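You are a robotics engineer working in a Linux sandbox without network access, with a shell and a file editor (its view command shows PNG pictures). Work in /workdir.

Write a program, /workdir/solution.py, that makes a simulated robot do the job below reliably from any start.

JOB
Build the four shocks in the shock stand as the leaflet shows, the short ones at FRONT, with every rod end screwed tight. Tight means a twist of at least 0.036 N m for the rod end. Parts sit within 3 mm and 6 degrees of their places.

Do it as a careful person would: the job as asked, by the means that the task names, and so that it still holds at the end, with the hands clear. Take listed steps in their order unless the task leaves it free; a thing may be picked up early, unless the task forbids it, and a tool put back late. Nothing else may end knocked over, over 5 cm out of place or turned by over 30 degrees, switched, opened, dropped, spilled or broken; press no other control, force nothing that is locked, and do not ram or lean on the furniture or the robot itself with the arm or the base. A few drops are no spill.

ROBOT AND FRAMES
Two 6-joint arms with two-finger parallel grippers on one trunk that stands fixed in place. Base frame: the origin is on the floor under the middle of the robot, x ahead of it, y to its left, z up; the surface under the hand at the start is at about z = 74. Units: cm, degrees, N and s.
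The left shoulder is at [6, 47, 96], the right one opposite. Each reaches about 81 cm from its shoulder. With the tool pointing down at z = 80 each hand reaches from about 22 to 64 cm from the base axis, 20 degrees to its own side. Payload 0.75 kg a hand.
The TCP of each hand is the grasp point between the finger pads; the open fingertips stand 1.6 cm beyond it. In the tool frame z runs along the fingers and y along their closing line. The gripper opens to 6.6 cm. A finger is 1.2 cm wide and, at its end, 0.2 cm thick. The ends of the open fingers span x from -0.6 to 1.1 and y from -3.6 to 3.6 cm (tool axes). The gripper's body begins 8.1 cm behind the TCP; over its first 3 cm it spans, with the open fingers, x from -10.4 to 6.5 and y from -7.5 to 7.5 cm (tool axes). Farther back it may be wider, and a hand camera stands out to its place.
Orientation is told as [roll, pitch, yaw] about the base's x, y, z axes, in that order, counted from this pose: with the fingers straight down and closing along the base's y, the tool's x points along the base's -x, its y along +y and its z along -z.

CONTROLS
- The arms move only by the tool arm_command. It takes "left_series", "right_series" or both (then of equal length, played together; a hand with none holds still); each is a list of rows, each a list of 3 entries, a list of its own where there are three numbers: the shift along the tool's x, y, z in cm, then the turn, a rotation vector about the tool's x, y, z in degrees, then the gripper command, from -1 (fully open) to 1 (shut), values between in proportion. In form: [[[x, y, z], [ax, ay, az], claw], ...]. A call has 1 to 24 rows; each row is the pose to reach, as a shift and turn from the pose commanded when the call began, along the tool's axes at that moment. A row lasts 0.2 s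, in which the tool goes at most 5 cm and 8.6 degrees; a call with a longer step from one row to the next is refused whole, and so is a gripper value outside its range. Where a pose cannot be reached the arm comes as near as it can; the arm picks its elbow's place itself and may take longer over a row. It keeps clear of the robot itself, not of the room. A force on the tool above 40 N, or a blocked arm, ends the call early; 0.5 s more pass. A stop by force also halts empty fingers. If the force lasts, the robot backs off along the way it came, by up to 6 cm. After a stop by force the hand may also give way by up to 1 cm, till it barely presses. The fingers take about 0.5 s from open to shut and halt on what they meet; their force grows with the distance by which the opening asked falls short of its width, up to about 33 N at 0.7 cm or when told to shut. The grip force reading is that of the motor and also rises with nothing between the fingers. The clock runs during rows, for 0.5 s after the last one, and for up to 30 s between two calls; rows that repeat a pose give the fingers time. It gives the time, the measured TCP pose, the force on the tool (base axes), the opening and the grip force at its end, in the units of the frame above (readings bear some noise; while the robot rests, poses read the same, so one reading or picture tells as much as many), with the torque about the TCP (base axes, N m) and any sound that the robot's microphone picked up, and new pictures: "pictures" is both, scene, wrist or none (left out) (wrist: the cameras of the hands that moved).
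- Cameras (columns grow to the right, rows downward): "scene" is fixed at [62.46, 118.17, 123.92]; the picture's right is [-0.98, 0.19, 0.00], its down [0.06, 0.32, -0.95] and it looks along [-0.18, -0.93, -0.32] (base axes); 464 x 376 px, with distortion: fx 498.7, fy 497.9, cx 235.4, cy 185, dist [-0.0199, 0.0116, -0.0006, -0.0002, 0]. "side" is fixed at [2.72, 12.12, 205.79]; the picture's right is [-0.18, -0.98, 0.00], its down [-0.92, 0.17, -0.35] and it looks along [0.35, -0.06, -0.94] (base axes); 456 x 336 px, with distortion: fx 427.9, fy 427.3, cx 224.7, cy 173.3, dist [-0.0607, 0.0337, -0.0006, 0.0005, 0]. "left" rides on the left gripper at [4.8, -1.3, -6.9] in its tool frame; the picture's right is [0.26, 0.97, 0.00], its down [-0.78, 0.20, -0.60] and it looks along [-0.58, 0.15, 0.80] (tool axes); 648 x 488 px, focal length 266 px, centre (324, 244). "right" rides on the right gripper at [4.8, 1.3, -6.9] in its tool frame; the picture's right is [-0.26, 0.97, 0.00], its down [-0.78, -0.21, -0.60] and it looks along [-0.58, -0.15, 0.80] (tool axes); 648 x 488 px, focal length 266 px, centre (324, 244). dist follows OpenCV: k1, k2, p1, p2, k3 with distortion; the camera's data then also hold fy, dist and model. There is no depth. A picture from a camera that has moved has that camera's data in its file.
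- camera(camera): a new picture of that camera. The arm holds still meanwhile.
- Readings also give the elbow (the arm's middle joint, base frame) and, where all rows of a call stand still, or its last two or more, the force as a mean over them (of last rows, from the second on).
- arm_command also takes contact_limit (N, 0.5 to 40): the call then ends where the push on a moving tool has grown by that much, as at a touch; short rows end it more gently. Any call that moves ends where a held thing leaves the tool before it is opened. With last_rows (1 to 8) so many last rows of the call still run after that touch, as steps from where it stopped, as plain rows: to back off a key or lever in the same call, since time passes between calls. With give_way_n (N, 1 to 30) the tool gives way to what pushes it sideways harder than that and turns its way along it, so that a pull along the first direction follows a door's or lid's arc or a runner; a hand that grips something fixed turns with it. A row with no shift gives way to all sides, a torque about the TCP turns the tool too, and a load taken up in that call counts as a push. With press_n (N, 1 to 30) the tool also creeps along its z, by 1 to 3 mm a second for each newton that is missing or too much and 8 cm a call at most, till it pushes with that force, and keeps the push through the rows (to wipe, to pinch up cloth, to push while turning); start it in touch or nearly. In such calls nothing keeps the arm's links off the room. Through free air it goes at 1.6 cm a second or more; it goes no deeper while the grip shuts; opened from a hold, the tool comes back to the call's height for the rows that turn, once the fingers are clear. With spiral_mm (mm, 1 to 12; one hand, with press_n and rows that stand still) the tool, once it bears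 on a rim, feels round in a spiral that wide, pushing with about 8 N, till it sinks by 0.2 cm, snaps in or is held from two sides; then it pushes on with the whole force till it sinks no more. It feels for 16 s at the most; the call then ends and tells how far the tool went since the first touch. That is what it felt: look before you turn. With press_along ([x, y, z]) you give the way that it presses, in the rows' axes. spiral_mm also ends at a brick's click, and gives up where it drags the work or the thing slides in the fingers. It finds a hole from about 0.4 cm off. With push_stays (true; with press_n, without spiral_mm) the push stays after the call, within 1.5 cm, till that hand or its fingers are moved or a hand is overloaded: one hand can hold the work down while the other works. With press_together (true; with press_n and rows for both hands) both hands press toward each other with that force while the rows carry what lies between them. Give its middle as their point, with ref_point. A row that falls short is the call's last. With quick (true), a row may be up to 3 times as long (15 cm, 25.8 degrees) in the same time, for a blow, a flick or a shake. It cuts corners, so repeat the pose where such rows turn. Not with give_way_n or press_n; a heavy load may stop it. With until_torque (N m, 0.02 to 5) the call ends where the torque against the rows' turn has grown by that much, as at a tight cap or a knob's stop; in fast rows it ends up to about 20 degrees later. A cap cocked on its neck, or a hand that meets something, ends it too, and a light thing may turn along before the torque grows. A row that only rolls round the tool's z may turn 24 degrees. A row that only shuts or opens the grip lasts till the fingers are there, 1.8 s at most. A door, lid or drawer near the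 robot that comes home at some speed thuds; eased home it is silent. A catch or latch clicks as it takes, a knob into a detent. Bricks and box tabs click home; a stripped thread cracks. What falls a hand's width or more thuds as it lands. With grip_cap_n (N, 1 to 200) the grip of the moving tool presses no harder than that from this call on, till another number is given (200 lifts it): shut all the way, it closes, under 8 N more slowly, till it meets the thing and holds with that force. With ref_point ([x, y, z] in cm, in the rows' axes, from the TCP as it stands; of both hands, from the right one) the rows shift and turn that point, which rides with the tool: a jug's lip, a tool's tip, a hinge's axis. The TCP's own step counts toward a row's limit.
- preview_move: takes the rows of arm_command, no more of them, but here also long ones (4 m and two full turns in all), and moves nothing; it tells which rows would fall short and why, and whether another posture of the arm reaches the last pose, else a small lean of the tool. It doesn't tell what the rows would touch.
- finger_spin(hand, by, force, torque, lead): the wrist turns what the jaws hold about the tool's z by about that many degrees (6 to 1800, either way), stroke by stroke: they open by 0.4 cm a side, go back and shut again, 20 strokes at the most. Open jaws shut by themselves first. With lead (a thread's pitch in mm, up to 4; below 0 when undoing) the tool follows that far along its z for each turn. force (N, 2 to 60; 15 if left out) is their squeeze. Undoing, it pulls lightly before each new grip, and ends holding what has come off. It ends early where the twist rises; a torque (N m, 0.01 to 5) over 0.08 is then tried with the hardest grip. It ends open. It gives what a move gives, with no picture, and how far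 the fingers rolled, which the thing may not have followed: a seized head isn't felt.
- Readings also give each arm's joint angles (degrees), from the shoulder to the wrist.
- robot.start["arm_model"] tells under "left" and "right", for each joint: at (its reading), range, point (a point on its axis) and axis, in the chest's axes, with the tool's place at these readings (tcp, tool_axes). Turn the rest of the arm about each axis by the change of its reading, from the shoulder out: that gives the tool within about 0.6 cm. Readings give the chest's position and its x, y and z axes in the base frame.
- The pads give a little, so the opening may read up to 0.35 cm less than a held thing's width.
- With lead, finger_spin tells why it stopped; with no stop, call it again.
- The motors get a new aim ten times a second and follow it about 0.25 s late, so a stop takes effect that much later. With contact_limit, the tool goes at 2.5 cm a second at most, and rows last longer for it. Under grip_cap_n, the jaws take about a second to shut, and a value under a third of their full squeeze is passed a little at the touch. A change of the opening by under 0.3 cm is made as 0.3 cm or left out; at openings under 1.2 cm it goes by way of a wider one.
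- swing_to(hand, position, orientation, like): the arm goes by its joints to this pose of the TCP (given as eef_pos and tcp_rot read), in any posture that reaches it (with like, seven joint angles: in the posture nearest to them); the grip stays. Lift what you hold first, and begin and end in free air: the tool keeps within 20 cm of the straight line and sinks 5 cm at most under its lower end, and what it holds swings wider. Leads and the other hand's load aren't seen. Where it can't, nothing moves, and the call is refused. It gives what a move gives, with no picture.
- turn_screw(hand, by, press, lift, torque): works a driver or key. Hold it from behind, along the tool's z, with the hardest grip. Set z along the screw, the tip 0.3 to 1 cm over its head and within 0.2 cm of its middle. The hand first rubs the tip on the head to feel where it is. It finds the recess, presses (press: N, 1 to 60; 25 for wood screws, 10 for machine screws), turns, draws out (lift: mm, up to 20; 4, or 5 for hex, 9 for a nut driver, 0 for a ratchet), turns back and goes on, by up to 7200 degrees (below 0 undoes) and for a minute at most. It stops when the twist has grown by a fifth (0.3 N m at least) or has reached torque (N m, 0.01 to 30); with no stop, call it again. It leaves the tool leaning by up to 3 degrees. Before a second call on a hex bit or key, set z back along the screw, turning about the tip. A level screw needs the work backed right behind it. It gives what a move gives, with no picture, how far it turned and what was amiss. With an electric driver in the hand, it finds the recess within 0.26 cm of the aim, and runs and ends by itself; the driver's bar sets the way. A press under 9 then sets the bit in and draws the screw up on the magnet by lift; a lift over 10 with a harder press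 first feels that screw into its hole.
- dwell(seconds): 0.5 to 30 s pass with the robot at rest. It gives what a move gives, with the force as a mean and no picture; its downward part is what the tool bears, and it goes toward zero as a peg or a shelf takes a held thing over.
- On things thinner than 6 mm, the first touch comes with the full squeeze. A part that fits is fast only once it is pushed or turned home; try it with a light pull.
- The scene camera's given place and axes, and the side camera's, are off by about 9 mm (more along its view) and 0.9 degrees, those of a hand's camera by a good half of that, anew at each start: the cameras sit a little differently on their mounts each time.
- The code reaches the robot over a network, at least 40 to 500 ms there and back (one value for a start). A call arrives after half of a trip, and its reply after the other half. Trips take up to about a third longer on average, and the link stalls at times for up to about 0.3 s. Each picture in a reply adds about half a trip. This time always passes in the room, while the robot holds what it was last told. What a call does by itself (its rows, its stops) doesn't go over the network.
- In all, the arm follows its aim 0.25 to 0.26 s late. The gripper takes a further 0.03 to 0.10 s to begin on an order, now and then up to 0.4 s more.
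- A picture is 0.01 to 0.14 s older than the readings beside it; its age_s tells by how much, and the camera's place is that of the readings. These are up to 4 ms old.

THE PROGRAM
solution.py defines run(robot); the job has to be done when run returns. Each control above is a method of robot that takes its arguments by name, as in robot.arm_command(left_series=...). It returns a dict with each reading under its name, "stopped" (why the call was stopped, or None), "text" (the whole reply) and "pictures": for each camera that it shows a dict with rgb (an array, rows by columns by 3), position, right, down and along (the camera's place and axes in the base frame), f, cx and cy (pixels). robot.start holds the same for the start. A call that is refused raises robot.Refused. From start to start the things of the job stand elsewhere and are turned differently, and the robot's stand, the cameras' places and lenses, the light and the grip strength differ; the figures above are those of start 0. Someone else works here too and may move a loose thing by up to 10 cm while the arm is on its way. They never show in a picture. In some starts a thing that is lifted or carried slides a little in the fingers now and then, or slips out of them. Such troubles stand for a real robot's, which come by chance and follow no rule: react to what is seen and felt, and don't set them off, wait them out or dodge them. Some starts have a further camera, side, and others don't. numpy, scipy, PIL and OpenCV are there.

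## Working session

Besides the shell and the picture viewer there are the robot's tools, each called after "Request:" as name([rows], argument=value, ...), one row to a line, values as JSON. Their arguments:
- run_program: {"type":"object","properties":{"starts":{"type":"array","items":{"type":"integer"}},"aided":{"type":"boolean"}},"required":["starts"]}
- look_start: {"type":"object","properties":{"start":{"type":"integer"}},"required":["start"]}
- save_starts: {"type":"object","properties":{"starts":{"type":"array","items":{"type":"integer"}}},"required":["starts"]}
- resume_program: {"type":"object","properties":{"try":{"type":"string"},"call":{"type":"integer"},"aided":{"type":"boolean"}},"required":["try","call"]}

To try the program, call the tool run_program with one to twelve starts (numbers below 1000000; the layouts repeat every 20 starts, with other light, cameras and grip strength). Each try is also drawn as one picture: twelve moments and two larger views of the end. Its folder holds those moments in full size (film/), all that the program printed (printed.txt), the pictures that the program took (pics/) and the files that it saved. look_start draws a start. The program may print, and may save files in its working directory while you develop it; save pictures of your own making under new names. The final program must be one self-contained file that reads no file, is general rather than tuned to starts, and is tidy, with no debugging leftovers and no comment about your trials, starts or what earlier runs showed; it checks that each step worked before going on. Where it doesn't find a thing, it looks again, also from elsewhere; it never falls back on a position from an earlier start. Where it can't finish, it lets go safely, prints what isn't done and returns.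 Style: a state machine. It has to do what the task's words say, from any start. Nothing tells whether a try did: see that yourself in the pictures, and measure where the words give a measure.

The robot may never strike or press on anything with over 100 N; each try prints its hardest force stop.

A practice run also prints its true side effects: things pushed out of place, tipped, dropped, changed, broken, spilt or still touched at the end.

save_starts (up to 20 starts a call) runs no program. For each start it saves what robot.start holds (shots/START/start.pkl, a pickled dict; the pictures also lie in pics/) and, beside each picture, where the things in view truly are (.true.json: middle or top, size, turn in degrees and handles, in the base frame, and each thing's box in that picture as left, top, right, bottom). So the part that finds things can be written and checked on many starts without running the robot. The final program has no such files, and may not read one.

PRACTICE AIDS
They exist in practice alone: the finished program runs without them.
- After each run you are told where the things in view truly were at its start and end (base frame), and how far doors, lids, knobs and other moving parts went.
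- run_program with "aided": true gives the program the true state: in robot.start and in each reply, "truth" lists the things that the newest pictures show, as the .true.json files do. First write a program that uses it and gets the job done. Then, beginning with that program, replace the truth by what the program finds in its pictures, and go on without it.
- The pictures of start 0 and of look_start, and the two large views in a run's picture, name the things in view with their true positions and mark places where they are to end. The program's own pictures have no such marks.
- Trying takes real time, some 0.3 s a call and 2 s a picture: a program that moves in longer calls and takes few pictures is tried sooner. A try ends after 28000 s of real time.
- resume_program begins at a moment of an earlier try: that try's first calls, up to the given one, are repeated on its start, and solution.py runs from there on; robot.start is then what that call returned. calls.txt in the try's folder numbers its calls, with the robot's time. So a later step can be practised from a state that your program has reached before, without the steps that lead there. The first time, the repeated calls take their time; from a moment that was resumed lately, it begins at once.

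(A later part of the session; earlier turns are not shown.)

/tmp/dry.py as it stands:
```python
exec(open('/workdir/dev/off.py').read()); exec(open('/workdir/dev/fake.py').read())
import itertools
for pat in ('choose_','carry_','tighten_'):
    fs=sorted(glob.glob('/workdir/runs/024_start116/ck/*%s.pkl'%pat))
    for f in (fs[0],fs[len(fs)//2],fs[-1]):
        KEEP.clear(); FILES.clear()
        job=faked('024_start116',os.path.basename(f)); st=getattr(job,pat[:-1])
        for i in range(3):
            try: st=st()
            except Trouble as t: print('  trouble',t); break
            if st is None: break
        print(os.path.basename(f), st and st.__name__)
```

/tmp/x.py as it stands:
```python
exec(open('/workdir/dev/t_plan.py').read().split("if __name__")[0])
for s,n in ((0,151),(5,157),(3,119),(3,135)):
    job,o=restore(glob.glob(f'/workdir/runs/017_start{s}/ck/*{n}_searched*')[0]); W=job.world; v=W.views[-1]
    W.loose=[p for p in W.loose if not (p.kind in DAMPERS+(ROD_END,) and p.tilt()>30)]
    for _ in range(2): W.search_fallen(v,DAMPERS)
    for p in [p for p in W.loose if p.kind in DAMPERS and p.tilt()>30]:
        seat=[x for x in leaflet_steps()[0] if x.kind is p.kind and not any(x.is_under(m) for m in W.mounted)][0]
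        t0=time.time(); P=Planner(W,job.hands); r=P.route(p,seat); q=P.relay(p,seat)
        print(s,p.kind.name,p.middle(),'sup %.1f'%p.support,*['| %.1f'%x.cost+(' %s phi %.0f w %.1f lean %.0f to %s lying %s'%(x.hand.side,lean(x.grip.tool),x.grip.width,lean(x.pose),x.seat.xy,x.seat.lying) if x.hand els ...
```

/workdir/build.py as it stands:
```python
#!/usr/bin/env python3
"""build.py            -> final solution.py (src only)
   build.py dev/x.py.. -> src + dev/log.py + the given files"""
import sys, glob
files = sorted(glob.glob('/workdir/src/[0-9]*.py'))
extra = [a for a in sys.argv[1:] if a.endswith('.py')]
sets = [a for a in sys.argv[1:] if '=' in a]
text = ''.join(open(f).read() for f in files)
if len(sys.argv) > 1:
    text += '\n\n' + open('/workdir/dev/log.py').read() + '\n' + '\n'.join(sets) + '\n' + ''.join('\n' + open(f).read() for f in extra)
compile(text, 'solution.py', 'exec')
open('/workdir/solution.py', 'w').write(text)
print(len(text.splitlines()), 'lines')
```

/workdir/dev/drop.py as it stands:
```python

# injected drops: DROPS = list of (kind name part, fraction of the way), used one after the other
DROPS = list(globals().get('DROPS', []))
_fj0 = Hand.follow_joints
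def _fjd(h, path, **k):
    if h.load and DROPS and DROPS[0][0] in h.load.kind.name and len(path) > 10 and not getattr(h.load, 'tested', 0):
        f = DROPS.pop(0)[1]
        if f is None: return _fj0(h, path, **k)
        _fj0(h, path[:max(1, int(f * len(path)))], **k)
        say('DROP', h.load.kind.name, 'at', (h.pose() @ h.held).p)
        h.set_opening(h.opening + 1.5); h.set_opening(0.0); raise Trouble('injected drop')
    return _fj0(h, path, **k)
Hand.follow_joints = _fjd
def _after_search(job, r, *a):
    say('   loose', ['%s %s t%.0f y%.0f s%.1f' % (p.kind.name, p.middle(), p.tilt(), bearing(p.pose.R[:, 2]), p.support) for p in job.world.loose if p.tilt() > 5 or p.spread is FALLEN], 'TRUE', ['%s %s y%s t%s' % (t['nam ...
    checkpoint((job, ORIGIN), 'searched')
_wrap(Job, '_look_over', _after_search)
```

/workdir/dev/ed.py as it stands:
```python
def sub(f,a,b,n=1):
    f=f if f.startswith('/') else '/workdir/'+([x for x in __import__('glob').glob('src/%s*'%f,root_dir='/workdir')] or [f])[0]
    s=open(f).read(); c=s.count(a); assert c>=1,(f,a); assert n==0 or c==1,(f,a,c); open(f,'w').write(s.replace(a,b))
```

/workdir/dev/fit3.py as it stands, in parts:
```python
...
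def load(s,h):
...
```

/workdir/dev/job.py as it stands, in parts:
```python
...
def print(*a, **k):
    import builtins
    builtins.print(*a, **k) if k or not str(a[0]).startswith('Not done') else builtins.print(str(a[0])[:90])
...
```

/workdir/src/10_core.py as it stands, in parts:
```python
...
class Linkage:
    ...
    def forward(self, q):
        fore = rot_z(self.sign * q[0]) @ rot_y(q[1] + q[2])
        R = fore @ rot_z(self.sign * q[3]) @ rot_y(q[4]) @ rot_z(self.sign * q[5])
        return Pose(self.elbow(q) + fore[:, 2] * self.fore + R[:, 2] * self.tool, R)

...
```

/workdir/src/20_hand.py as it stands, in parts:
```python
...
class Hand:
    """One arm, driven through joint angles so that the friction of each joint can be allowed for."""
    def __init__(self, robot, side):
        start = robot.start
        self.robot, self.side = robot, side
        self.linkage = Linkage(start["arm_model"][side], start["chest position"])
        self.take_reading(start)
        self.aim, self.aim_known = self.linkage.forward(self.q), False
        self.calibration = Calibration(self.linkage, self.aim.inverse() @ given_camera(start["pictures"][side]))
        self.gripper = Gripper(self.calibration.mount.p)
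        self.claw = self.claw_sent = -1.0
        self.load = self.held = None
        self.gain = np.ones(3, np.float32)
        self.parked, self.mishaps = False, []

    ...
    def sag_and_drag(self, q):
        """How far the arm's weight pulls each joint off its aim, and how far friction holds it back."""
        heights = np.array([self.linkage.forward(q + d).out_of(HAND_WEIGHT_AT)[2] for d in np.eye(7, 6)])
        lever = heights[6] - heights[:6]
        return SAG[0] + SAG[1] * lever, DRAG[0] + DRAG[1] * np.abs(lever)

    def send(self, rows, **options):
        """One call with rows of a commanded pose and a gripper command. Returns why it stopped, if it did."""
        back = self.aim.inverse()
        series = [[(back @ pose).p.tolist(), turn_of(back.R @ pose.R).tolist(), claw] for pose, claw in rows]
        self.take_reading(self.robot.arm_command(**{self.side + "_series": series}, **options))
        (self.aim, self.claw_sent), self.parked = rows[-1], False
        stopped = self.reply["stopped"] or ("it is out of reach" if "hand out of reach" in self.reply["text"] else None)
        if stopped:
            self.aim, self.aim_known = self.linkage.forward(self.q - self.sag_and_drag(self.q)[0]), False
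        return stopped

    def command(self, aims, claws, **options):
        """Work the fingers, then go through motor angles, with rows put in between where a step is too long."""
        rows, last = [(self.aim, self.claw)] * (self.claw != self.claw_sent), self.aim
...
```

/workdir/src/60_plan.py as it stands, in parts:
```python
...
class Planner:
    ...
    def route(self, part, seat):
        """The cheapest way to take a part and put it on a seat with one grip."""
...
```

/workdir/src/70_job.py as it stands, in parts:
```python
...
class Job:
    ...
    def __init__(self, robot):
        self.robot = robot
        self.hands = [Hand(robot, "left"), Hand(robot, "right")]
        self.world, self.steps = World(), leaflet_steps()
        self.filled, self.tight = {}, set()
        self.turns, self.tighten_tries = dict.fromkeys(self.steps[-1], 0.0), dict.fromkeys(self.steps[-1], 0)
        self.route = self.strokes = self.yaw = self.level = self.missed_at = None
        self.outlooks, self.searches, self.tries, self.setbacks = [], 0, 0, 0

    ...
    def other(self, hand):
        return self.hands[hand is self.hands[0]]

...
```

```bash
cd /workdir && cat > /tmp/bias.py <<'E'
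import re,sys,numpy as np
for d in sys.argv[1:]:
  for side in 'lr':
    rows=[]
    for l in open(d+'/log.txt'):
        m=re.match(r'\[(\d+) \d+\]\s+move '+side+r' (\d+) .*dq \[([^\]]*)\]',l)
        if m: rows.append((int(m.group(1)),np.array(m.group(3).split(),float)))
    c=np.array([r[0] for r in rows]); q=np.array([r[1] for r in rows])
    print(d[-12:],side,' '.join('%d:%+.2f'%(c[i],np.median(q[i:i+12,0])) for i in range(0,len(c),12)))
E
python3 /tmp/bias.py runs/028_start134 runs/028_start131 runs/025_start129; grep -n "swing_to" runs/028_start134/calls.txt | cut -c1-200
```

```text
028_start134 l 2:+0.02 50:+0.01 71:-0.02 98:-0.01 117:+0.00 161:-0.01 208:+0.04 343:+0.00 361:-0.05 651:-0.33 668:-0.28 686:-0.39 704:-0.40 720:-0.32 738:-0.17 774:+0.19 794:+0.09
028_start134 r 5:-0.08 62:+0.00 132:-0.01 177:+0.01 215:-0.01 236:+0.01 255:-0.01 276:+0.01 298:+0.00 320:-0.01 337:-0.01 380:+0.00 397:-0.01 417:+0.01 453:+0.00 470:-0.01 492:-0.01 511:+0.00 545:+0.00 569:-0.01 595:-0.01 635:-0.09
028_start131 l 2:+0.01 52:+0.01 76:+0.00 131:+0.01 173:-0.02 195:-0.03 241:-0.04 354:-0.01 401:+0.00 522:+0.01 557:+0.17
028_start131 r 5:+0.11 60:-0.01 110:-0.01 154:-0.03 190:-0.01 219:-0.04 260:+0.01 282:+0.01 307:+0.02 329:+0.00 350:+0.01 373:+0.01 410:-0.01 435:+0.01 463:+0.00 487:+0.01 549:-0.01 588:+0.00 604:-0.01 628:+0.01 663:+0.06
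025_start129 l 2:+0.07 52:-0.01 75:-0.02 97:-0.02 120:+0.00 143:-0.01 171:+0.01 207:-0.01 231:-0.02 312:+0.00 408:-0.04 676:+0.05 718:+0.01 738:+0.17
025_start129 r 5:-0.02 60:-0.02 186:+0.00 215:+0.00 267:+0.00 289:+0.00 311:+0.01 334:+0.00 357:+0.00 376:+0.01 407:+0.06 437:-0.01 469:+0.03 489:+0.01 505:+0.02 530:+0.01 553:-0.06 589:+0.01 613:+0.04 645:+0.01 669:+0.00
1:1 0.9 s swing_to
4:4 6.9 s swing_to
483:483 937.2 s swing_to
542:542 1072.5 s swing_to
564:564 1106.5 s swing_to
649:649 1317.2 s swing_to
797:797 1573.7 s swing_to
```

```bash
cd /workdir && grep -E "^\[(36[0-9]|37[0-9]|4[0-9][0-9]|5[0-9][0-9]|6[0-5][0-9]) " runs/028_start134/log.txt | grep -E "move l|swing|stopped|SETB" | cut -c1-170; sed -n '645,653p' runs/028_start134/calls.txt | cut -c1-200; cat dev/log.py | head -70
```

```text
[361 701]    move l 3 to [-0.16  7.28 89.49] miss [-0.09  0.1  -0.11] dq [-0.01 -0.2   0.57  0.04 -0.24 -0.02] F [1.7, -2.7, -1.2] T [0.0, 0.05, -0.05] op 3.74 0.0 
[364 708]    move l 19 to [ -5.83  53.91 104.  ] miss [ 0.01 -0.1  -0.05] dq [ 0.1   0.03  0.05  0.11 -0.08  0.24] F [2.9, 0.3, 1.0] T [-0.08, -0.05, -0.06] op 3.74 0.0 
[377 737]    move l 19 to [ 3.05 16.9  98.74] miss [-0.27 -0.12  0.12] dq [ 0.24 -0.37  0.41  0.03 -0.06 -0.04] F [-9.7, 4.6, -1.9] T [-0.03, -0.06, 0.07] op 6.61 0.1 
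[425 811]    move l 9 to [ -4.75   9.84 101.77] miss [ 0.04 -0.05  0.16] dq [-0.01 -0.07 -0.05  0.15 -0.2  -0.01] F [3.4, -4.1, 0.8] T [0.03, -0.06, 0.03] op 6.61 0.1 
[437 826]    move l 15 to [ -5.85  53.92 104.02] miss [-0.19  0.12 -0.02] dq [-0.21 -0.33  0.39  0.01 -0.03 -0.15] F [-0.8, -0.6, -0.7] T [0.03, 0.12, -0.01] op 6.61 0.1 
[455 903] stopped: stopped in row 4 (right hand): the torque grew by the amount asked; the commanded pose is now the measured one
[458 907] stopped: stopped in row 4 (right hand): the torque grew by the amount asked; the commanded pose is now the measured one
[461 911] stopped: stopped in row 4 (right hand): the torque grew by the amount asked; the commanded pose is now the measured one
[465 916] stopped: stopped in row 4 (right hand): the torque grew by the amount asked; the commanded pose is now the measured one
[495 964]    move l 18 to [-8.11  5.19 99.73] miss [-0.05  0.34  0.04] dq [-0.09 -0.58  0.84 -0.48 -0.31  0.46] F [-0.1, 2.2, -1.8] T [0.0, -0.04, -0.01] op 6.61 0.0 
[524 997]    move l 18 to [ -5.85  53.92 104.04] miss [-0.2   0.12 -0.08] dq [-0.21 -0.28  0.46  0.01 -0.06  0.05] F [-3.4, -0.4, -2.1] T [0.02, -0.02, 0.03] op 6.61 0.0 
[539 1069] stopped: stopped in row 9 (right hand): the held thing left the tool; the commanded pose is now the measured one
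[539 1069] SETBACK the right arm stopped: stopped in row 9 (right hand): the held thing left the tool; the commanded pose is now the measured one 
[547 1086] stopped: stopped in row 5 (right hand): the torque grew by the amount asked; the commanded pose is now the measured one
[550 1090] stopped: stopped in row 5 (right hand): the torque grew by the amount asked; the commanded pose is now the measured one
[577 1137]    move l 14 to [-5.09 14.46 99.78] miss [-0.12  0.12  0.07] dq [ 0.12 -0.38  0.36 -0.55 -0.14  0.75] F [-0.3, 0.2, -1.1] T [0.02, 0.05, -0.07] op 6.61 0.0 
[579 1141]    move l 14 to [ -5.85  53.92 104.04] miss [-0.1  -0.14 -0.21] dq [ 0.29  0.32  0.03 -0.09  0.38  0.35] F [-1.7, -1.4, -3.6] T [0.02, 0.08, 0.07] op 6.61 0.3 
[583 1153]    move l 17 to [-8.97 17.05 90.13] miss [0.02 0.22 0.2 ] dq [-0.32 -0.41  0.27  0.07  0.29  0.03] F [-3.8, 3.1, 0.0] T [0.01, -0.04, 0.06] op 6.61 0.1 
[601 1183]    move l 9 to [ -5.2   14.46 100.07] miss [ 0.13  0.44 -0.08] dq [-0.56 -0.28  0.51  0.41  0.13 -0.46] F [-1.5, 1.5, -2.8] T [-0.03, -0.09, 0.05] op 6.61 0.0 
[614 1198]    move l 14 to [ -5.84  53.93 104.04] miss [0.03 0.11 0.09] dq [-0.27 -0.   -0.17  0.13  0.1  -0.04] F [1.2, 0.0, 0.9] T [-0.07, 0.08, 0.01] op 6.61 0.0 
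[635 1302] stopped: stopped in row 11 (right hand): the torque grew by the amount asked; the commanded pose is now the measured one
[651 1328]    move l 20 to [-9.23  4.58 85.22] miss [0.2  0.37 0.02] dq [-0.39 -0.34  0.57  0.13 -0.09 -0.22] F [-3.3, 5.3, -0.5] T [-0.03, -0.02, 0.06] op 2.17 0.0 
[653 1331]    move l 6 to [-8.25  3.87 78.84] miss [0.21 0.17 0.12] dq [-0.27 -0.17  0.1   0.08  0.07 -0.26] F [-2.2, 1.3, -0.5] T [0.08, 0.01, 0.0] op 2.17 0.0 
[654 1332]    move l 1 to [-8.23  3.88 78.84] miss [0.18 0.22 0.06] dq [-0.23 -0.08 -0.01 -0.07  0.37 -0.23] F [-5.1, 6.9, 0.9] T [-0.03, -0.04, -0.03] op 2.17 0.1 
[655 1333]    move l 1 to [-8.21  3.89 78.84] miss [ 0.12  0.1  -0.19] dq [-0.14  0.32 -0.28  0.01  0.26 -0.38] F [-0.8, 1.3, -1.3] T [-0.07, -0.02, -0.07] op 2.17 0.1 
[656 1334]    move l 1 to [-8.25  3.87 78.84] miss [ 0.55  0.21 -0.06] dq [-0.61  0.21 -0.25  0.18 -0.14 -0.41] F [0.5, 0.9, -1.9] T [-0.04, -0.07, -0.07] op 2.17 0.1 
[657 1336]    move l 1 to [-8.24  3.88 77.94] miss [0.45 0.18 0.13] dq [-0.42  0.05 -0.35 -0.12  0.33 -0.06] F [-2.2, 3.4, -0.3] T [0.11, 0.02, 0.08] op 2.17 0.0 
[658 1337]    move l 1 to [-8.21  3.88 77.95] miss [0.14 0.02 0.21] dq [-0.01 -0.04 -0.36 -0.41  0.55  0.27] F [-4.4, 7.2, 0.7] T [-0.1, -0.06, 0.05] op 2.17 0.1 
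[659 1338]    move l 1 to [-8.2   3.88 77.94] miss [ 0.13  0.09 -0.07] dq [-0.16  0.12 -0.11  0.05  0.07 -0.31] F [-2.9, 4.6, -0.2] T [-0.07, -0.03, 0.04] op 2.17 0.0 
645 1312.9 s camera
646 1314.0 s arm_command
647 1315.9 s arm_command
648 1316.0 s camera
649 1317.2 s swing_to
650 1322.2 s arm_command
651 1327.9 s arm_command
652 1328.0 s camera
653 1330.7 s arm_command
# ---- development harness ----
import pickle, traceback, time, sys, os, io
np.set_printoptions(precision=2, suppress=True, linewidth=220)
FILES = {}
class Proxy:
    def __init__(s, robot):
        s._r = robot; s.start = robot.start; s.Refused = robot.Refused; s.n = 0; s.truth = robot.start.get('truth'); s.keep = []
        s.f = open('log.pkl', 'wb'); s.txt = open('log.txt', 'w'); s.t = robot.start.get('t', 0); s._put('start', {}, robot.start)
    def _put(s, name, kw, rep):
        if isinstance(rep, dict):
            s.t = rep.get('t', s.t); s.truth = rep.get('truth') or s.truth
            for c, p in (rep.get('pictures') or {}).items():
                if c in ('left', 'right'):
                    os.makedirs('p', exist_ok=True); f = 'p/%04d_%s.png' % (s.n, c); cv2.imwrite(f, p['rgb'][:, :, ::-1], [cv2.IMWRITE_PNG_COMPRESSION, 1])
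                    FILES[id(p['rgb'])] = f; s.keep.append(p['rgb'])
            rep = dict(rep); rep['pictures'] = {c: {k: v for k, v in p.items() if k != 'rgb'} for c, p in (rep.get('pictures') or {}).items()}
        pickle.dump((s.n, name, kw, rep), s.f); s.f.flush()
    def __getattr__(s, name):
        f = getattr(s._r, name)
        def call(**kw):
            s.n += 1
            try: rep = f(**kw)
            except s.Refused as e:
                s._put(name, kw, str(e)); say('REFUSED', name, e); raise
            s._put(name, kw, rep)
            if rep.get('stopped'): say('stopped:', rep['stopped'])
            return rep
        return call
BOT = None
def say(*a):
    if BOT: print('[%d %.0f]' % (BOT.n, BOT.t), *a, file=BOT.txt, flush=True)
    else: print(*a)
class _P(pickle.Pickler):
    def persistent_id(s, o):
        if o is BOT: return 'robot'
        if isinstance(o, np.ndarray):
            if id(o) in FILES: return 'file:' + FILES[id(o)]
            if o.dtype == bool and o.shape == (488, 648): return ('mask', cv2.imencode('.png', o.astype(np.uint8))[1].tobytes())
        if type(o).__name__ == 'Kind': return 'kind:' + o.name
    def reducer_override(s, o):
        if isinstance(o, type) and globals().get(o.__name__) is o and o.__module__ == Proxy.__module__: return (eval, ('CLASS:' + o.__name__,))
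        return NotImplemented
class _U(pickle.Unpickler):
    def persistent_load(s, i):
        if i == 'robot': return BOT
        if i[0] == 'mask': return cv2.imdecode(np.frombuffer(i[1], np.uint8), 0) > 0
        if i.startswith('kind:'): return [k for k in KINDS + (HELD_CUP,) if k.name == i[5:]][0]
        f = os.path.join(s.folder, i[5:]); im = cv2.imread(f)[:, :, ::-1].copy(); FILES[id(im)] = f; KEEP.append(im); return im
    def find_class(s, m, n):
        if n == 'eval': return lambda t: globals()[t[6:]]
        return super().find_class(m, n)
KEEP = []
def checkpoint(obj, name):
    os.makedirs('ck', exist_ok=True)
    with open('ck/%04d_%s.pkl' % (BOT.n, name), 'wb') as f: _P(f).dump((BOT.n, obj))
def restore(path):
    u = _U(open(path, 'rb')); u.folder = os.path.dirname(os.path.dirname(os.path.abspath(path))); n, obj = u.load()
    if BOT: BOT.n = n
    return obj
def run(robot):
    global BOT
    BOT = Proxy(robot); t0 = time.time()
    try: experiment(BOT)
    except Exception:
        say(traceback.format_exc()); print(traceback.format_exc()[-600:])
    say('end; real %.0f s, cpu %.0f s' % (time.time() - t0, time.process_time()))
def _vs(v, st):
    if 'fingers' in st: st['blind'] = st.pop('fingers')
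    v.__dict__.update(st)
View.__setstate__ = _vs
```

```bash
cd /workdir && cat > /tmp/sw.py <<'E'
import pickle,sys,numpy as np,glob
np.set_printoptions(precision=2,suppress=True,linewidth=200)
for d in sys.argv[1:]:
    f=open(d+'/log.pkl','rb'); last={}
    while True:
        try: n,name,kw,rep=pickle.load(f)
        except EOFError: break
        if name=='swing_to' and isinstance(rep,dict):
            s=kw['hand']
            print(d[-8:],n,s,'asked',np.array(kw['position']),np.array(kw['orientation']),'like',np.array(kw['like']))
            print('      before',np.array(last.get(s+'_joint angles',[])),'after',np.array(rep[s+'_joint angles']), 'pos',rep[s+'_eef_pos'], rep['stopped'])
            print('      ',rep['text'][:130].replace('\n',' | '))
        if isinstance(rep,dict) and 'left_joint angles' in rep: last=rep
E
python3 /tmp/sw.py runs/028_start134
```

```text
start134 1 left asked [ 26.12  12.65 108.2 ] [-0.17 -0.05 -0.11] like [59.62  7.71  0.   76.08  0.04 96.04 59.51]
      before [59.6  8.6  0.  76.6  0.1 96.1 59.5] after [59.6  8.6  0.  76.6  0.2 96.2 59.5] pos [26.06, 12.61, 107.33] None
       t: 0.9 | left_eef_pos: [26.06, 12.61, 107.33] | left_tcp_rot: [1.1, 0.9, -0.1] | left_contact_force: [-0.5, 2.1, -1.1] | left_torque: [0.0
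start134 4 right asked [ 27.86  -7.41 106.31] [ 0.35 -0.15  0.39] like [61.07 18.88  0.   63.8   0.04 96.94 60.69]
      before [61.1 19.9  0.  64.3  0.2 96.9 60.7] after [61.1 19.9  0.  64.3  0.2 97.1 60.7] pos [27.83, -7.43, 105.22] None
       t: 6.9 | left_eef_pos: [39.2, 47.0, 103.71] | left_tcp_rot: [0.1, 0.0, 0.0] | left_contact_force: [1.5, 0.1, -1.7] | left_torque: [0.05, -
start134 483 right asked [44.68 -8.75 94.27] [-0.44 -2.53 93.02] like [ 44.09  39.62   0.    52.46   1.62  85.93 -49.02]
      before [ 44.1  40.9   0.   53.    1.5  86.  -49. ] after [ 44.1  40.9   0.   52.9   1.5  86.  -49. ] pos [44.53, -8.94, 92.78] None
       t: 937.2 | left_eef_pos: [39.08, 47.08, 103.89] | left_tcp_rot: [-0.1, -0.3, 0.1] | left_contact_force: [0.7, 0.1, -0.7] | left_torque: [0
start134 542 right asked [ 45.57 -13.65  94.59] [ 2.2  -1.64 11.58] like [39.68 32.41  0.   64.49  1.18 80.62 27.89]
      before [39.7 33.6  0.  65.   1.2 80.7 27.9] after [39.7 33.6  0.  65.   1.2 80.9 27.8] pos [45.28, -13.89, 93.22] None
       t: 1072.5 | left_eef_pos: [39.16, 47.14, 103.94] | left_tcp_rot: [0.0, -0.2, 0.3] | left_contact_force: [0.1, 0.4, -0.9] | left_torque: [0
start134 564 right asked [ 44.92 -13.41  93.85] [ -2.4   -1.18 129.15] like [ 40.35  31.89   0.    66.79   1.15  78.89 -88.97]
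      before [ 40.4  33.1   0.   67.3   1.   78.9 -89. ] after [ 40.4  33.1   0.   67.2   0.9  79.2 -89. ] pos [44.68, -13.71, 92.51] None
       t: 1106.5 | left_eef_pos: [39.16, 47.14, 103.94] | left_tcp_rot: [0.0, -0.2, 0.3] | left_contact_force: [0.2, 0.9, -0.3] | left_torque: [0
start134 649 right asked [45.01 -3.87 92.3 ] [-0.68 -7.62 91.48] like [ 46.18  47.34   0.    42.39   4.95  84.43 -45.48]
      before [ 46.2  48.7   0.   42.9   4.8  84.5 -45.5] after [ 46.2  48.7   0.   42.9   4.8  84.8 -45.5] pos [44.75, -4.23, 90.6] None
       t: 1317.2 | left_eef_pos: [39.3, 47.18, 103.95] | left_tcp_rot: [-0.1, -0.3, 0.3] | left_contact_force: [0.2, 0.2, 0.2] | left_torque: [0.
start134 797 left asked [45.65  0.96 93.17] [ -0.95 -14.43 -17.17] like [51.67 48.57  0.   39.29 -7.44 79.72 34.91]
      before [51.7 50.   0.  39.8 -7.3 79.8 34.9] after [51.7 50.   0.  39.8 -7.3 79.8 34.9] pos [45.43, 1.15, 91.35] None
       t: 1573.7 | left_eef_pos: [45.43, 1.15, 91.35] | left_tcp_rot: [0.1, -12.7, -17.4] | left_contact_force: [3.6, -4.8, 0.4] | left_torque: [
```

```bash
cd /workdir && cat > /tmp/bias2.py <<'E'
import re,sys,glob,numpy as np
np.set_printoptions(precision=2,suppress=True,linewidth=200)
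import pickle
for d in sorted(glob.glob('runs/02[1-8]_start*')):
  try: L=open(d+'/log.txt').read().splitlines()
  except: continue
  sw={'l':set(),'r':set()}
  f=open(d+'/log.pkl','rb')
  while True:
    try: n,name,kw,rep=pickle.load(f)
    except Exception: break
    if name=='swing_to': sw[kw['hand'][0]].add(n)
  for side in 'lr':
    ev=[(n-0.5,'swing',None) for n in sw[side]]
    for l in L:
        m=re.match(r'\[(\d+) \d+\]\s+move '+side+r' (\d+) .*dq \[([^\]]*)\]',l)
        if m: ev.append((int(m.group(1))+.1,'move',np.array(m.group(3).split(),float)))
        m=re.match(r'\[(\d+) \d+\] stopped: .*\((\w)\w+ hand\)',l)
        if m: ev.append((int(m.group(1)),'own' if m.group(2)==side else 'other',None))
    ev.sort(key=lambda e:e[0]); last=None; acc=None; rows=[]; clean=False; pend=False
    def flush():
        if acc is not None and len(rows)>=10: print(d[5:],side,'at stop',acc,'then',np.median(rows,0),len(rows))
    for n,k,v in ev:
        if k=='move': 
            last=v; pend=True
            if acc is not None: rows.append(v)
        elif k=='other':
            if clean and pend: flush(); acc=last; rows=[]; pend=False
        else: flush(); acc=None; rows=[]; clean=k=='swing'
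    flush()
E
python3 /tmp/bias2.py
```

```text
021_start77 l at stop [-0.24  0.08 -0.03 -0.   -0.33 -0.17] then [-0.16 -0.36  0.62  0.03 -0.41 -0.15] 18
024_start111 l at stop [ 0.24 -0.25  0.21 -0.01  0.06  0.22] then [ 0.    0.04 -0.3  -0.1   0.17  0.21] 17
025_start120 r at stop [-0.12  0.2  -0.27  0.2   0.15 -0.07] then [-0.05  0.29 -0.53  0.12  0.23 -0.01] 54
025_start129 l at stop [-0.19 -0.24  0.61 -0.39 -0.42 -0.38] then [ 0.03 -0.73  2.06 -0.38 -1.38  0.11] 24
025_start130 l at stop [-0.17 -0.11  0.32  0.21 -0.4  -0.29] then [-0.01 -0.6   1.12  0.03 -0.68 -0.11] 27
025_start130 r at stop [ 0.08 -0.19  0.02  0.01 -0.11  0.14] then [ 0.    0.15 -0.19 -0.07  0.09  0.01] 155
026_start121 r at stop [ 0.12 -0.19 -0.09  0.11  0.09 -0.19] then [ 0.01 -0.19 -0.08  0.13  0.21 -0.04] 33
028_start131 r at stop [ 0.04  0.04  0.08 -0.08 -0.23 -0.18] then [ 0.    0.21 -0.11  0.01 -0.16 -0.05] 19
028_start134 l at stop [-0.27 -0.   -0.17  0.13  0.1  -0.04] then [-0.31  0.03 -0.26  0.    0.13 -0.14] 74
```

```bash
cd /workdir && grep -n "other(" src/* dev/job.py dev/drop.py dev/fake.py | cut -c1-170; grep -n "hands" src/60_plan.py src/50_world.py src/30_view.py | cut -c1-170; cat dev/ed.py; cat dev/fake.py
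```

```text
src/70_job.py:60:    def other(self, hand):
src/70_job.py:65:        other, planner = self.other(hand), self.planner()
src/70_job.py:79:            path = self.planner().path(hand, hand.calibration.tool(PARKED), self.other(hand).solids())
src/70_job.py:86:        other = self.other(hand)
src/70_job.py:111:            other = self.other(hand)
src/70_job.py:140:            self.park(self.other(hand))
src/70_job.py:246:        hand, seat, observer = route.hand, route.seat, self.other(route.hand)
src/70_job.py:322:        observer, pressed, lift = self.other(hand), hand.pose(), 0.0
src/60_plan.py:130:    def __init__(self, world, hands):
src/60_plan.py:131:        self.world, self.hands = world, hands
src/60_plan.py:135:        return self.world.cover(*but) + self.world.leaflet + TRUNK.placed(self.hands[0].calibration.base())
src/60_plan.py:214:        for grip, hand in product(grips(part.kind), self.hands):
src/60_plan.py:245:        return Planner(world, self.hands), moved
src/60_plan.py:377:        for hand, lean in product(self.hands, range(0, 56, 5)):
def sub(f,a,b,n=1):
    f=f if f.startswith('/') else '/workdir/'+([x for x in __import__('glob').glob('src/%s*'%f,root_dir='/workdir')] or [f])[0]
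    s=open(f).read(); c=s.count(a); assert c>=1,(f,a); assert n==0 or c==1,(f,a,c); open(f,'w').write(s.replace(a,b))
# a stand-in robot for typos: goes where told, shows the newest logged picture of that hand
class Fake:
    class Refused(Exception): pass
    def __init__(s,d,n):
        s.d=d; s.L=readlog(d); s.n=n; s.t=0; s.truth=None; s.txt=sys.stdout; s.n0=n; s.width=1.03
    def reply(s,h,q,claw):
        r=dict(h.reply); P=h.linkage.forward(q); R=P.R@TOOL_DOWN
        r[h.side+'_joint angles']=list(np.insert(q,2,0)); r[h.side+'_eef_pos']=list(P.p); r[h.side+'_tcp_rot']=[bearing([R[2,2],R[2,1]]),-np.degrees(np.arcsin(R[2,0])),bearing(R[:2,0])]
        r[h.side+'_opening']=max((1-claw)*3.3,s.width); r['stopped']=None; r['text']=''; return r
    def arm_command(s,**k):
        side=[x for x in k if 'series' in x][0][:-7]; h=[h for h in s.job.hands if h.side==side][0]; row=k[side+'_series'][-1]
        q=h.linkage.inverse(h.aim@Pose(row[0],turn(row[1]))); s.n+=1; return s.reply(h,q+h.sag_and_drag(q)[0],row[2])
    def swing_to(s,hand,**k):
        h=[h for h in s.job.hands if h.side==hand][0]; return s.reply(h,h.q,h.claw)
    def camera(s,camera):
        h=[h for h in s.job.hands if h.side==camera][0]; s.n+=1
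        n=min((n for n,name,kw,r in s.L if name=='camera' and kw['camera']==camera),key=lambda n:abs(n-s.n0))
        p=dict(s.L[n][3]['pictures'][camera]); p['rgb']=img(s.d,n,camera); c=h.linkage.forward(h.q)@h.calibration.mount
        p['position'],p['right'],p['down'],p['along']=c.p,*c.R.T; return {'pictures':{camera:p}}
def faked(d,name):
    global BOT
    d='/workdir/runs/'+d; BOT=Fake(d,int(name[:4])); job,_=restore(d+'/ck/'+name); BOT.job=job
    for a,b in zip(sum(job.steps,[]),sum(leaflet_steps(),[])): a.__dict__.update(b.__dict__)
    return job
```

```bash
cd /workdir && python3 - <<'E'
exec(open('dev/ed.py').read())
sub('20','''        self.robot, self.side = robot, side
''','''        self.robot, self.side, self.other = robot, side, None
''')
sub('20','''        if stopped:
            self.aim, self.aim_known = self.linkage.forward(self.q - self.sag_and_drag(self.q)[0]), False
        return stopped
''','''        if stopped:
            # A stop resets the commanded poses of both arms.
            for hand in (self, self.other):
                hand.aim, hand.aim_known = hand.linkage.forward(hand.q - hand.sag_and_drag(hand.q)[0]), False
        return stopped
''')
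sub('70','''        self.hands = [Hand(robot, "left"), Hand(robot, "right")]
''','''        left, right = self.hands = [Hand(robot, "left"), Hand(robot, "right")]
        left.other, right.other = right, left
''')
sub('70','''    def other(self, hand):
        return self.hands[hand is self.hands[0]]

''','')
sub('70','self.other(hand)','hand.other',0)
sub('70','self.other(route.hand)','route.hand.other')
sub('dev/fake.py','''BOT.job=job
''','''BOT.job=job; job.hands[0].other,job.hands[1].other=job.hands[::-1]
''')
E
grep -n "\.other" src/* | cut -c1-150; timeout 500 python3 /tmp/dry.py 2>&1 | tail -14; awk 'length>120{print FILENAME": "FNR}' src/*
```

```text
src/20_hand.py:58:        self.robot, self.side, self.other = robot, side, None
src/20_hand.py:124:            for hand in (self, self.other):
src/70_job.py:31:        left.other, right.other = right, left
src/70_job.py:63:        other, planner = hand.other, self.planner()
src/70_job.py:77:            path = self.planner().path(hand, hand.calibration.tool(PARKED), hand.other.solids())
src/70_job.py:84:        other = hand.other
src/70_job.py:109:            other = hand.other
src/70_job.py:138:            self.park(hand.other)
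src/70_job.py:244:        hand, seat, observer = route.hand, route.seat, route.hand.other
src/70_job.py:320:        observer, pressed, lift = hand.other, hand.pose(), 0.0
0049_choose_.pkl approach
Setback: a short spring is not where it was
0372_choose_.pkl approach
All four shocks are built and their rod ends are tight.
0774_choose_.pkl None
0056_carry_.pkl check
Setback: a short spring slipped from the fingers
0361_carry_.pkl check
0713_carry_.pkl insert
0525_tighten_.pkl centre
Setback: the rod end of shock 2 is stuck too high
0673_tighten_.pkl run_down
Setback: the rod end of shock 1 is stuck too high
0749_tighten_.pkl run_down
```

```bash
cd /workdir && head -60 src/10_core.py; grep -nE "#" src/* | grep -v -- "-----" | cut -c1-190
```

```text
"""Builds the four shocks in the shock stand: dampers, collars, springs, cups, then rod ends, screwed tight.

The hands' cameras find the stand, calibrate each arm against its edges and locate the parts by their outlines.
One hand at a time takes a part to its seat, while the other one's camera shows how it sits in the fingers.
Each step is checked before the next; a part that is moved, missed or dropped is looked for and taken again.
The state machine is the class Job at the end of the file.
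"""

from copy import copy
from functools import cached_property, lru_cache
from itertools import product

import cv2
import numpy as np
from scipy.optimize import linear_sum_assignment
from scipy.spatial import ConvexHull

cv2.setNumThreads(1)

# Lengths are in cm and angles in degrees. The bench frame has its origin under the middle of the row of sockets,
# y along the row toward FRONT, x away from the lettering, and z as in the base frame.
UP = np.array([0.0, 0.0, 1.0])
TABLE_Z = 74.0
BOARD = np.array([[-16.0, -32.0, TABLE_Z], [9.96, 32.0, 74.9]])
PLATE = np.array([[-4.16, -10.29, 74.9], [2.9, 10.29, 75.95]])
BLOCK = np.array([[-2.0, -9.61, 75.95], [2.01, 9.61, 77.32]])
RACK = np.array([[4.7, 10.55, 74.9], [8.3, 30.95, 76.55]])
RACK_HOLES = [np.array([6.5, 12.5 + 5.5 * k, 75.25]) for k in range(4)]
WALL_Y = -56.0
SOCKET_PITCH = 4.8
SOCKET_Y = [SOCKET_PITCH * k for k in (1.5, 0.5, -0.5, -1.5)]
RING_IN, RING_OUT, RING_Z = 1.225, 1.665, 78.04


class Trouble(Exception):
    """A step did not come off; the state machine decides how to go on."""


# ---------------------------------------------------------------------------------------------------------------------
# Geometry
# ---------------------------------------------------------------------------------------------------------------------

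def norm(v, **kw):
    return np.linalg.norm(v, **kw)


def unit(v):
    return np.asarray(v, float) / max(norm(v), 1e-12)


def wrap(angle, period=360.0):
    return (angle + period / 2) % period - period / 2


def bearing(v):
    return np.degrees(np.arctan2(v[1], v[0]))


def between(a, b):
    return np.degrees(np.arccos(np.clip(unit(a) @ unit(b), -1, 1)))
src/10_core.py:20:# Lengths are in cm and angles in degrees. The bench frame has its origin under the middle of the row of sockets,
src/10_core.py:21:# y along the row toward FRONT, x away from the lettering, and z as in the base frame.
src/10_core.py:40:# Geometry
src/10_core.py:217:# Arm kinematics and their calibration
src/20_hand.py:4:# Moving a hand
src/20_hand.py:8:# A finger's cross sections in the tool's frame: z, from x, to x, thickness outward from the pad.
src/20_hand.py:11:# The finger rail, the body, the camera's bracket and housing, and the wrist.
src/20_hand.py:16:# Sag and friction of the joints: a constant, and a share for each cm that the hand sinks as the joint turns a degree.
src/20_hand.py:123:            # A stop resets the commanded poses of both arms.
src/30_view.py:4:# Pictures, and the camera's pose from the edges of the board and the stand
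src/30_view.py:8:# Colour weights whose sum drops from the inside to the outside of an edge: board, plate, block, socket ring.
src/30_view.py:11:# Each body of the stand hides the edges of a lower kind than its rank.
src/30_view.py:52:        # Pixels that tell nothing: the fingers, the other hand, and later the parts that have been taken away.
src/30_view.py:163:            # The row of sockets looks much the same when it is shifted by one socket.
src/40_parts.py:4:# The parts, and their poses from their outlines in pictures
src/40_parts.py:7:# How much a colour looks like each paint; it drops by more than 1 from a part to what lies behind it.
src/40_parts.py:16:# A patch of paint rises by so much over its surroundings within so many pixels, or it reaches a sure level.
src/40_parts.py:19:# How far a pose may be off in x, y, z and in its turn about them.
src/40_parts.py:110:                # Of a level cup only the bright face has a sharp outline.
src/40_parts.py:144:                # Lying, it has a deep shadow beside it.
src/40_parts.py:317:    # Colours on both sides of the axis: on the rod, beside the rod, on the body, beside the body.
src/50_world.py:4:# What is where
src/50_world.py:8:# The robot's own trunk, in the base frame.
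src/50_world.py:182:        # Silver has no colour to check, so its outline fits a gold damper in part. The rack is the likeliest place.
src/60_plan.py:4:# Planning: grips, ways to a seat, paths, and where the other hand watches from
src/60_plan.py:206:        # How a damper's eye is turned shows only after it is lifted, so the hand needs leeway to turn it.
src/60_plan.py:288:            # A damper that lies comes first: every one that stands in its socket leaves less room to get at it.
src/70_job.py:4:# The job
src/70_job.py:7:# Where to look for the stand, in the base frame, with y toward the hand's own side.
src/70_job.py:9:# Looks over the bench: x, y toward the hand's own side, lean, heading off the arm's plane, roll.
src/70_job.py:13:# Offsets for one try after another at getting a part in: x and y in units of the seat's play, and yaw.
src/70_job.py:16:# Pushing a part onto the tip of a rod, the hand strays outward by so much.
src/70_job.py:56:    # Moving and looking
src/70_job.py:103:    # States
src/70_job.py:498:                # A rod end that may have caught its rod must not be pulled away.
```

```bash
cd /workdir && cp -r src old/src_029 && python3 build.py && cp solution.py old/final_029.py && md5sum solution.py && grep -nE "open\(|pickle|truth|say\(" solution.py; python3 -m pyflakes solution.py 2>&1 | head
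```

```text
2280 lines
908047dc2e563b95782e8c946e4c1852  solution.py
python3.13: No module named pyflakes
```

Request:
run_program(starts=[135,136,137,138])

```text
start 135: the program ran to its end; ended at 1568 s after 764 calls; force stops 0; side effects: none; picture: runs/029_start135/film.png
truly, at the start (base frame, cm): short damper middle [56.5, 16.2, 80.4], turned -90.0 degrees; spring collar middle [38.5, 26.2, 75.3], turned -90.0 degrees; short spring middle [63.2, -11.5, 75.3], turned 97.0 degrees; spring cup middle [34.6, 9.9, 75.3], turned 149.0 degrees; short damper middle [56.5, 27.2, 80.4], turned -65.0 degrees; spring collar middle [29.5, 29.5, 74.4], turned -12.0 degrees; short spring middle [47.5, -24.5, 77.9], turned 178.0 degrees; spring cup middle [37.0, 0.9, 75.3], turned -99.0 degrees; long damper middle [56.5, 10.7, 81.2], turned -110.0 degrees; spring collar middle [34.4, 16.1, 75.3], turned 75.0 degrees; long spring middle [46.2, -41.0, 77.8], turned 169.0 degrees; spring cup middle [35.1, -7.8, 75.3], turned -39.0 degrees; long damper middle [56.5, 21.7, 81.2], turned -80.0 degrees; spring collar middle [45.3, 36.5, 74.4], turned 87.0 degrees; long spring middle [37.4, -33.2, 78.7], turned -111.0 degrees; spring cup middle [43.6, -18.7, 75.3], turned -112.0 degrees
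truly, at the end (base frame, cm): short damper middle [50.1, 5.4, 81.2], turned -89.0 degrees; spring collar middle [50.0, 0.6, 78.7], turned -113.0 degrees; short spring middle [50.1, 5.4, 82.1], turned -126.0 degrees; spring cup middle [50.1, 5.4, 85.1], turned 150.0 degrees; short damper middle [50.0, 0.5, 81.2], turned -90.0 degrees; spring collar middle [50.1, 5.4, 78.7], turned 25.0 degrees; short spring middle [50.0, 0.5, 82.1], turned -130.0 degrees; spring cup middle [50.0, -4.3, 86.7], turned -125.0 degrees; long damper middle [50.0, -4.3, 82.0], turned -91.0 degrees; spring collar middle [50.0, -9.0, 78.7], turned 75.0 degrees; long spring middle [50.0, -9.0, 82.9], turned -176.0 degrees; spring cup middle [50.0, -9.0, 86.7], turned -66.0 degrees; long damper middle [50.0, -9.0, 82.0], turned -91.0 degrees; spring collar middle [49.9, -4.3, 78.7], turned -31.0 degrees; long spring middle [50.0, -4.3, 82.9], turned -129.0 degrees; spring cup middle [50.0, 0.5, 85.1], turned -115.0 degrees
In place: the short damper of shock 1
In place: the short damper of shock 2
In place: the long damper of shock 3
In place: the long damper of shock 4
In place: the collar of shock 1
In place: the collar of shock 4
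In place: the collar of shock 2
In place: the collar of shock 3
In place: the long spring of shock 4
In place: the long spring of shock 3
In place: the short spring of shock 2
In place: the short spring of shock 1
In place: the cup of shock 3
Setback: a cup sits badly in the fingers
In place: the cup of shock 4
In place: the cup of shock 1
In place: the cup of shock 2
In place: the rod end of shock 4
Tight: the rod end of shock 4
In place: the rod end of shock 3
Tight: the rod end of shock 3
In place: the rod end of shock 1
Tight: the rod end of shock 1
In place: the rod end of shock 2
Tight: the rod end of shock 2
All four shocks are built and their rod ends are tight.

start 136: the program ran to its end; ended at 1400 s after 684 calls; force stops 0; side effects: none; picture: runs/029_start136/film.png
truly, at the start (base frame, cm): short damper middle [51.5, 11.2, 80.4], turned -90.0 degrees; spring collar middle [29.5, 27.1, 74.4], turned -164.0 degrees; short spring middle [57.4, -8.9, 77.0], turned 116.0 degrees; spring cup middle [29.5, 3.6, 75.3], turned 85.0 degrees; short damper middle [51.5, 22.2, 80.4], turned -65.0 degrees; spring collar middle [29.5, 15.8, 75.3], turned 2.0 degrees; short spring middle [40.5, -28.1, 77.9], turned -151.0 degrees; spring cup middle [33.5, -3.9, 75.3], turned -90.0 degrees; long damper middle [51.5, 5.7, 81.2], turned -110.0 degrees; spring collar middle [33.5, 9.6, 75.3], turned -90.0 degrees; long spring middle [53.0, -45.1, 77.8], turned 143.0 degrees; spring cup middle [31.0, -12.2, 75.3], turned -14.0 degrees; long damper middle [51.5, 16.7, 81.2], turned -80.0 degrees; spring collar middle [41.0, 21.2, 75.3], turned -90.0 degrees; long spring middle [46.3, -45.6, 77.8], turned 160.0 degrees; spring cup middle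 [39.0, -21.7, 75.3], turned -59.0 degrees
truly, at the end (base frame, cm): short damper middle [45.1, 0.4, 81.2], turned -90.0 degrees; spring collar middle [45.0, -4.4, 78.7], turned -158.0 degrees; short spring middle [45.1, 0.3, 82.1], turned 142.0 degrees; spring cup middle [44.9, -9.2, 86.7], turned 22.0 degrees; short damper middle [45.0, -4.4, 81.2], turned -90.0 degrees; spring collar middle [45.0, -9.2, 78.7], turned 2.0 degrees; short spring middle [45.0, -4.4, 82.1], turned -123.0 degrees; spring cup middle [45.1, 0.4, 85.1], turned -86.0 degrees; long damper middle [45.0, -9.2, 82.0], turned -91.0 degrees; spring collar middle [45.0, -14.0, 78.7], turned -112.0 degrees; long spring middle [44.9, -9.2, 82.9], turned -172.0 degrees; spring cup middle [45.0, -4.4, 85.1], turned -7.0 degrees; long damper middle [45.0, -14.0, 82.0], turned -91.0 degrees; spring collar middle [45.1, 0.3, 78.7], turned -125.0 degrees; long spring middle [45.0, -14.0, 82.9], turned -159.0 degrees; spring cup middle [45.0, -14.0, 86.7], turned -51.0 degrees
In place: the short damper of shock 2
In place: the short damper of shock 1
In place: the long damper of shock 3
In place: the long damper of shock 4
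In place: the collar of shock 4
In place: the collar of shock 1
In place: the collar of shock 3
In place: the collar of shock 2
In place: the long spring of shock 4
In place: the long spring of shock 3
In place: the short spring of shock 1
In place: the short spring of shock 2
Setback: the fingers missed a cup
In place: the cup of shock 4
In place: the cup of shock 3
In place: the cup of shock 2
In place: the cup of shock 1
In place: the rod end of shock 4
Tight: the rod end of shock 4
In place: the rod end of shock 2
Tight: the rod end of shock 2
In place: the rod end of shock 3
Tight: the rod end of shock 3
In place: the rod end of shock 1
Tight: the rod end of shock 1
All four shocks are built and their rod ends are tight.

start 137: the program ran to its end; ended at 1485 s after 659 calls; force stops 0; side effects: none; picture: runs/029_start137/film.png
truly, at the start (base frame, cm): short damper middle [51.5, 11.2, 80.4], turned -90.0 degrees; spring collar middle [33.5, 21.2, 75.3], turned -90.0 degrees; short spring middle [53.3, -27.4, 77.9], turned -122.0 degrees; spring cup middle [31.0, -2.0, 75.3], turned -179.0 degrees; short damper middle [51.5, 22.2, 80.4], turned -65.0 degrees; spring collar middle [33.5, 15.4, 75.3], turned -90.0 degrees; short spring middle [37.7, -16.9, 77.9], turned -97.0 degrees; spring cup middle [28.6, -9.4, 75.1], turned -5.0 degrees; long damper middle [51.5, 5.7, 81.2], turned -110.0 degrees; spring collar middle [33.5, 9.6, 75.3], turned -90.0 degrees; long spring middle [52.3, -45.0, 77.8], turned -161.0 degrees; spring cup middle [29.8, -30.8, 75.3], turned -11.0 degrees; long damper middle [51.5, 16.7, 81.2], turned -80.0 degrees; spring collar middle [41.0, 21.2, 75.3], turned -90.0 degrees; long spring middle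 [46.8, -42.5, 77.8], turned -7.0 degrees; spring cup middle [33.5, -9.5, 75.3], turned 47.0 degrees
truly, at the end (base frame, cm): short damper middle [45.0, 0.5, 81.2], turned -91.0 degrees; spring collar middle [45.1, -4.4, 78.7], turned -163.0 degrees; short spring middle [45.0, 0.5, 82.1], turned -97.0 degrees; spring cup middle [45.0, 0.5, 85.1], turned -175.0 degrees; short damper middle [45.1, -4.3, 81.2], turned -90.0 degrees; spring collar middle [45.0, -9.2, 78.7], turned -88.0 degrees; short spring middle [45.1, -4.4, 82.1], turned -67.0 degrees; spring cup middle [45.0, -9.2, 86.7], turned 133.0 degrees; long damper middle [44.9, -14.0, 82.0], turned -90.0 degrees; spring collar middle [44.9, -14.1, 78.7], turned -110.0 degrees; long spring middle [44.9, -14.1, 82.9], turned -123.0 degrees; spring cup middle [44.9, -14.1, 86.7], turned -3.0 degrees; long damper middle [45.0, -9.3, 82.0], turned -90.0 degrees; spring collar middle [45.1, 0.5, 78.7], turned -91.0 degrees; long spring middle [45.1, -9.3, 82.9], turned 43.0 degrees; spring cup middle [45.1, -4.3, 85.1], turned 63.0 degrees
In place: the short damper of shock 2
In place: the short damper of shock 1
In place: the long damper of shock 3
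In place: the long damper of shock 4
In place: the collar of shock 4
In place: the collar of shock 1
In place: the collar of shock 2
In place: the collar of shock 3
In place: the long spring of shock 4
In place: the long spring of shock 3
In place: the short spring of shock 1
In place: the short spring of shock 2
In place: the cup of shock 2
In place: the cup of shock 1
In place: the cup of shock 4
In place: the cup of shock 3
In place: the rod end of shock 2
Tight: the rod end of shock 2
In place: the rod end of shock 4
Setback: the right arm stopped: stopped in row 8 (right hand): the held thing left the tool; the commanded pose is now the measured one
Tight: the rod end of shock 4
In place: the rod end of shock 3
Tight: the rod end of shock 3
In place: the rod end of shock 1
Tight: the rod end of shock 1
All four shocks are built and their rod ends are tight.

start 138: the program ran to its end; ended at 1570 s after 694 calls; force stops 0; side effects: none; picture: runs/029_start138/film.png
truly, at the start (base frame, cm): short damper middle [51.5, 11.2, 80.4], turned -90.0 degrees; spring collar middle [29.3, 22.0, 75.3], turned 165.0 degrees; short spring middle [52.3, -7.9, 77.9], turned -22.0 degrees; spring cup middle [39.4, -21.9, 75.3], turned -90.0 degrees; short damper middle [51.5, 22.2, 80.4], turned -65.0 degrees; spring collar middle [33.5, 15.4, 75.3], turned -90.0 degrees; short spring middle [30.3, -2.9, 77.9], turned -160.0 degrees; spring cup middle [29.1, -8.1, 75.3], turned 106.0 degrees; long damper middle [51.5, 5.7, 81.2], turned -110.0 degrees; spring collar middle [32.2, 4.9, 75.3], turned 78.0 degrees; long spring middle [55.0, -44.3, 77.8], turned 18.0 degrees; spring cup middle [29.5, -30.1, 75.3], turned 49.0 degrees; long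 damper middle [51.5, 16.7, 81.2], turned -80.0 degrees; spring collar middle [41.0, 21.2, 75.3], turned -90.0 degrees; long spring middle [48.0, -44.1, 77.8], turned -48.0 degrees; spring cup middle [38.1, -30.3, 75.3], turned 38.0 degrees
truly, at the end (base frame, cm): short damper middle [45.0, 0.4, 81.2], turned -90.0 degrees; spring collar middle [45.0, -4.5, 78.7], turned 179.0 degrees; short spring middle [45.1, 0.4, 82.1], turned -58.0 degrees; spring cup middle [45.1, -13.9, 86.7], turned -68.0 degrees; short damper middle [45.0, -4.4, 81.2], turned -85.0 degrees; spring collar middle [45.1, -13.9, 78.7], turned -95.0 degrees; short spring middle [45.0, -4.5, 82.1], turned -141.0 degrees; spring cup middle [45.1, 0.4, 85.1], turned 133.0 degrees; long damper middle [45.0, -9.2, 82.0], turned -89.0 degrees; spring collar middle [45.1, -9.2, 78.7], turned 91.0 degrees; long spring middle [45.1, -9.2, 82.9], turned 56.0 degrees; spring cup middle [45.0, -9.3, 86.7], turned 59.0 degrees; long damper middle [45.0, -14.0, 82.0], turned -90.0 degrees; spring collar middle [45.1, 0.4, 78.7], turned -127.0 degrees; long spring middle [45.1, -13.9, 82.9], turned -7.0 degrees; spring cup middle [45.0, -4.4, 85.1], turned 76.0 degrees
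In place: the short damper of shock 2
In place: the short damper of shock 1
In place: the long damper of shock 3
In place: the long damper of shock 4
In place: the collar of shock 1
In place: the collar of shock 3
In place: the collar of shock 4
In place: the collar of shock 2
In place: the long spring of shock 3
In place: the long spring of shock 4
In place: the short spring of shock 2
In place: the short spring of shock 1
In place: the cup of shock 1
Setback: a cup sits badly in the fingers
In place: the cup of shock 4
In place: the cup of shock 3
In place: the cup of shock 2
In place: the rod end of shock 3
Setback: the right arm stopped: stopped in row 7 (right hand): the held thing left the tool; the commanded pose is now the measured one
Tight: the rod end of shock 3
In place: the rod end of shock 1
Tight: the rod end of shock 1
In place: the rod end of shock 2
Tight: the rod end of shock 2
In place: the rod end of shock 4
Tight: the rod end of shock 4
All four shocks are built and their rod ends are tight.
```

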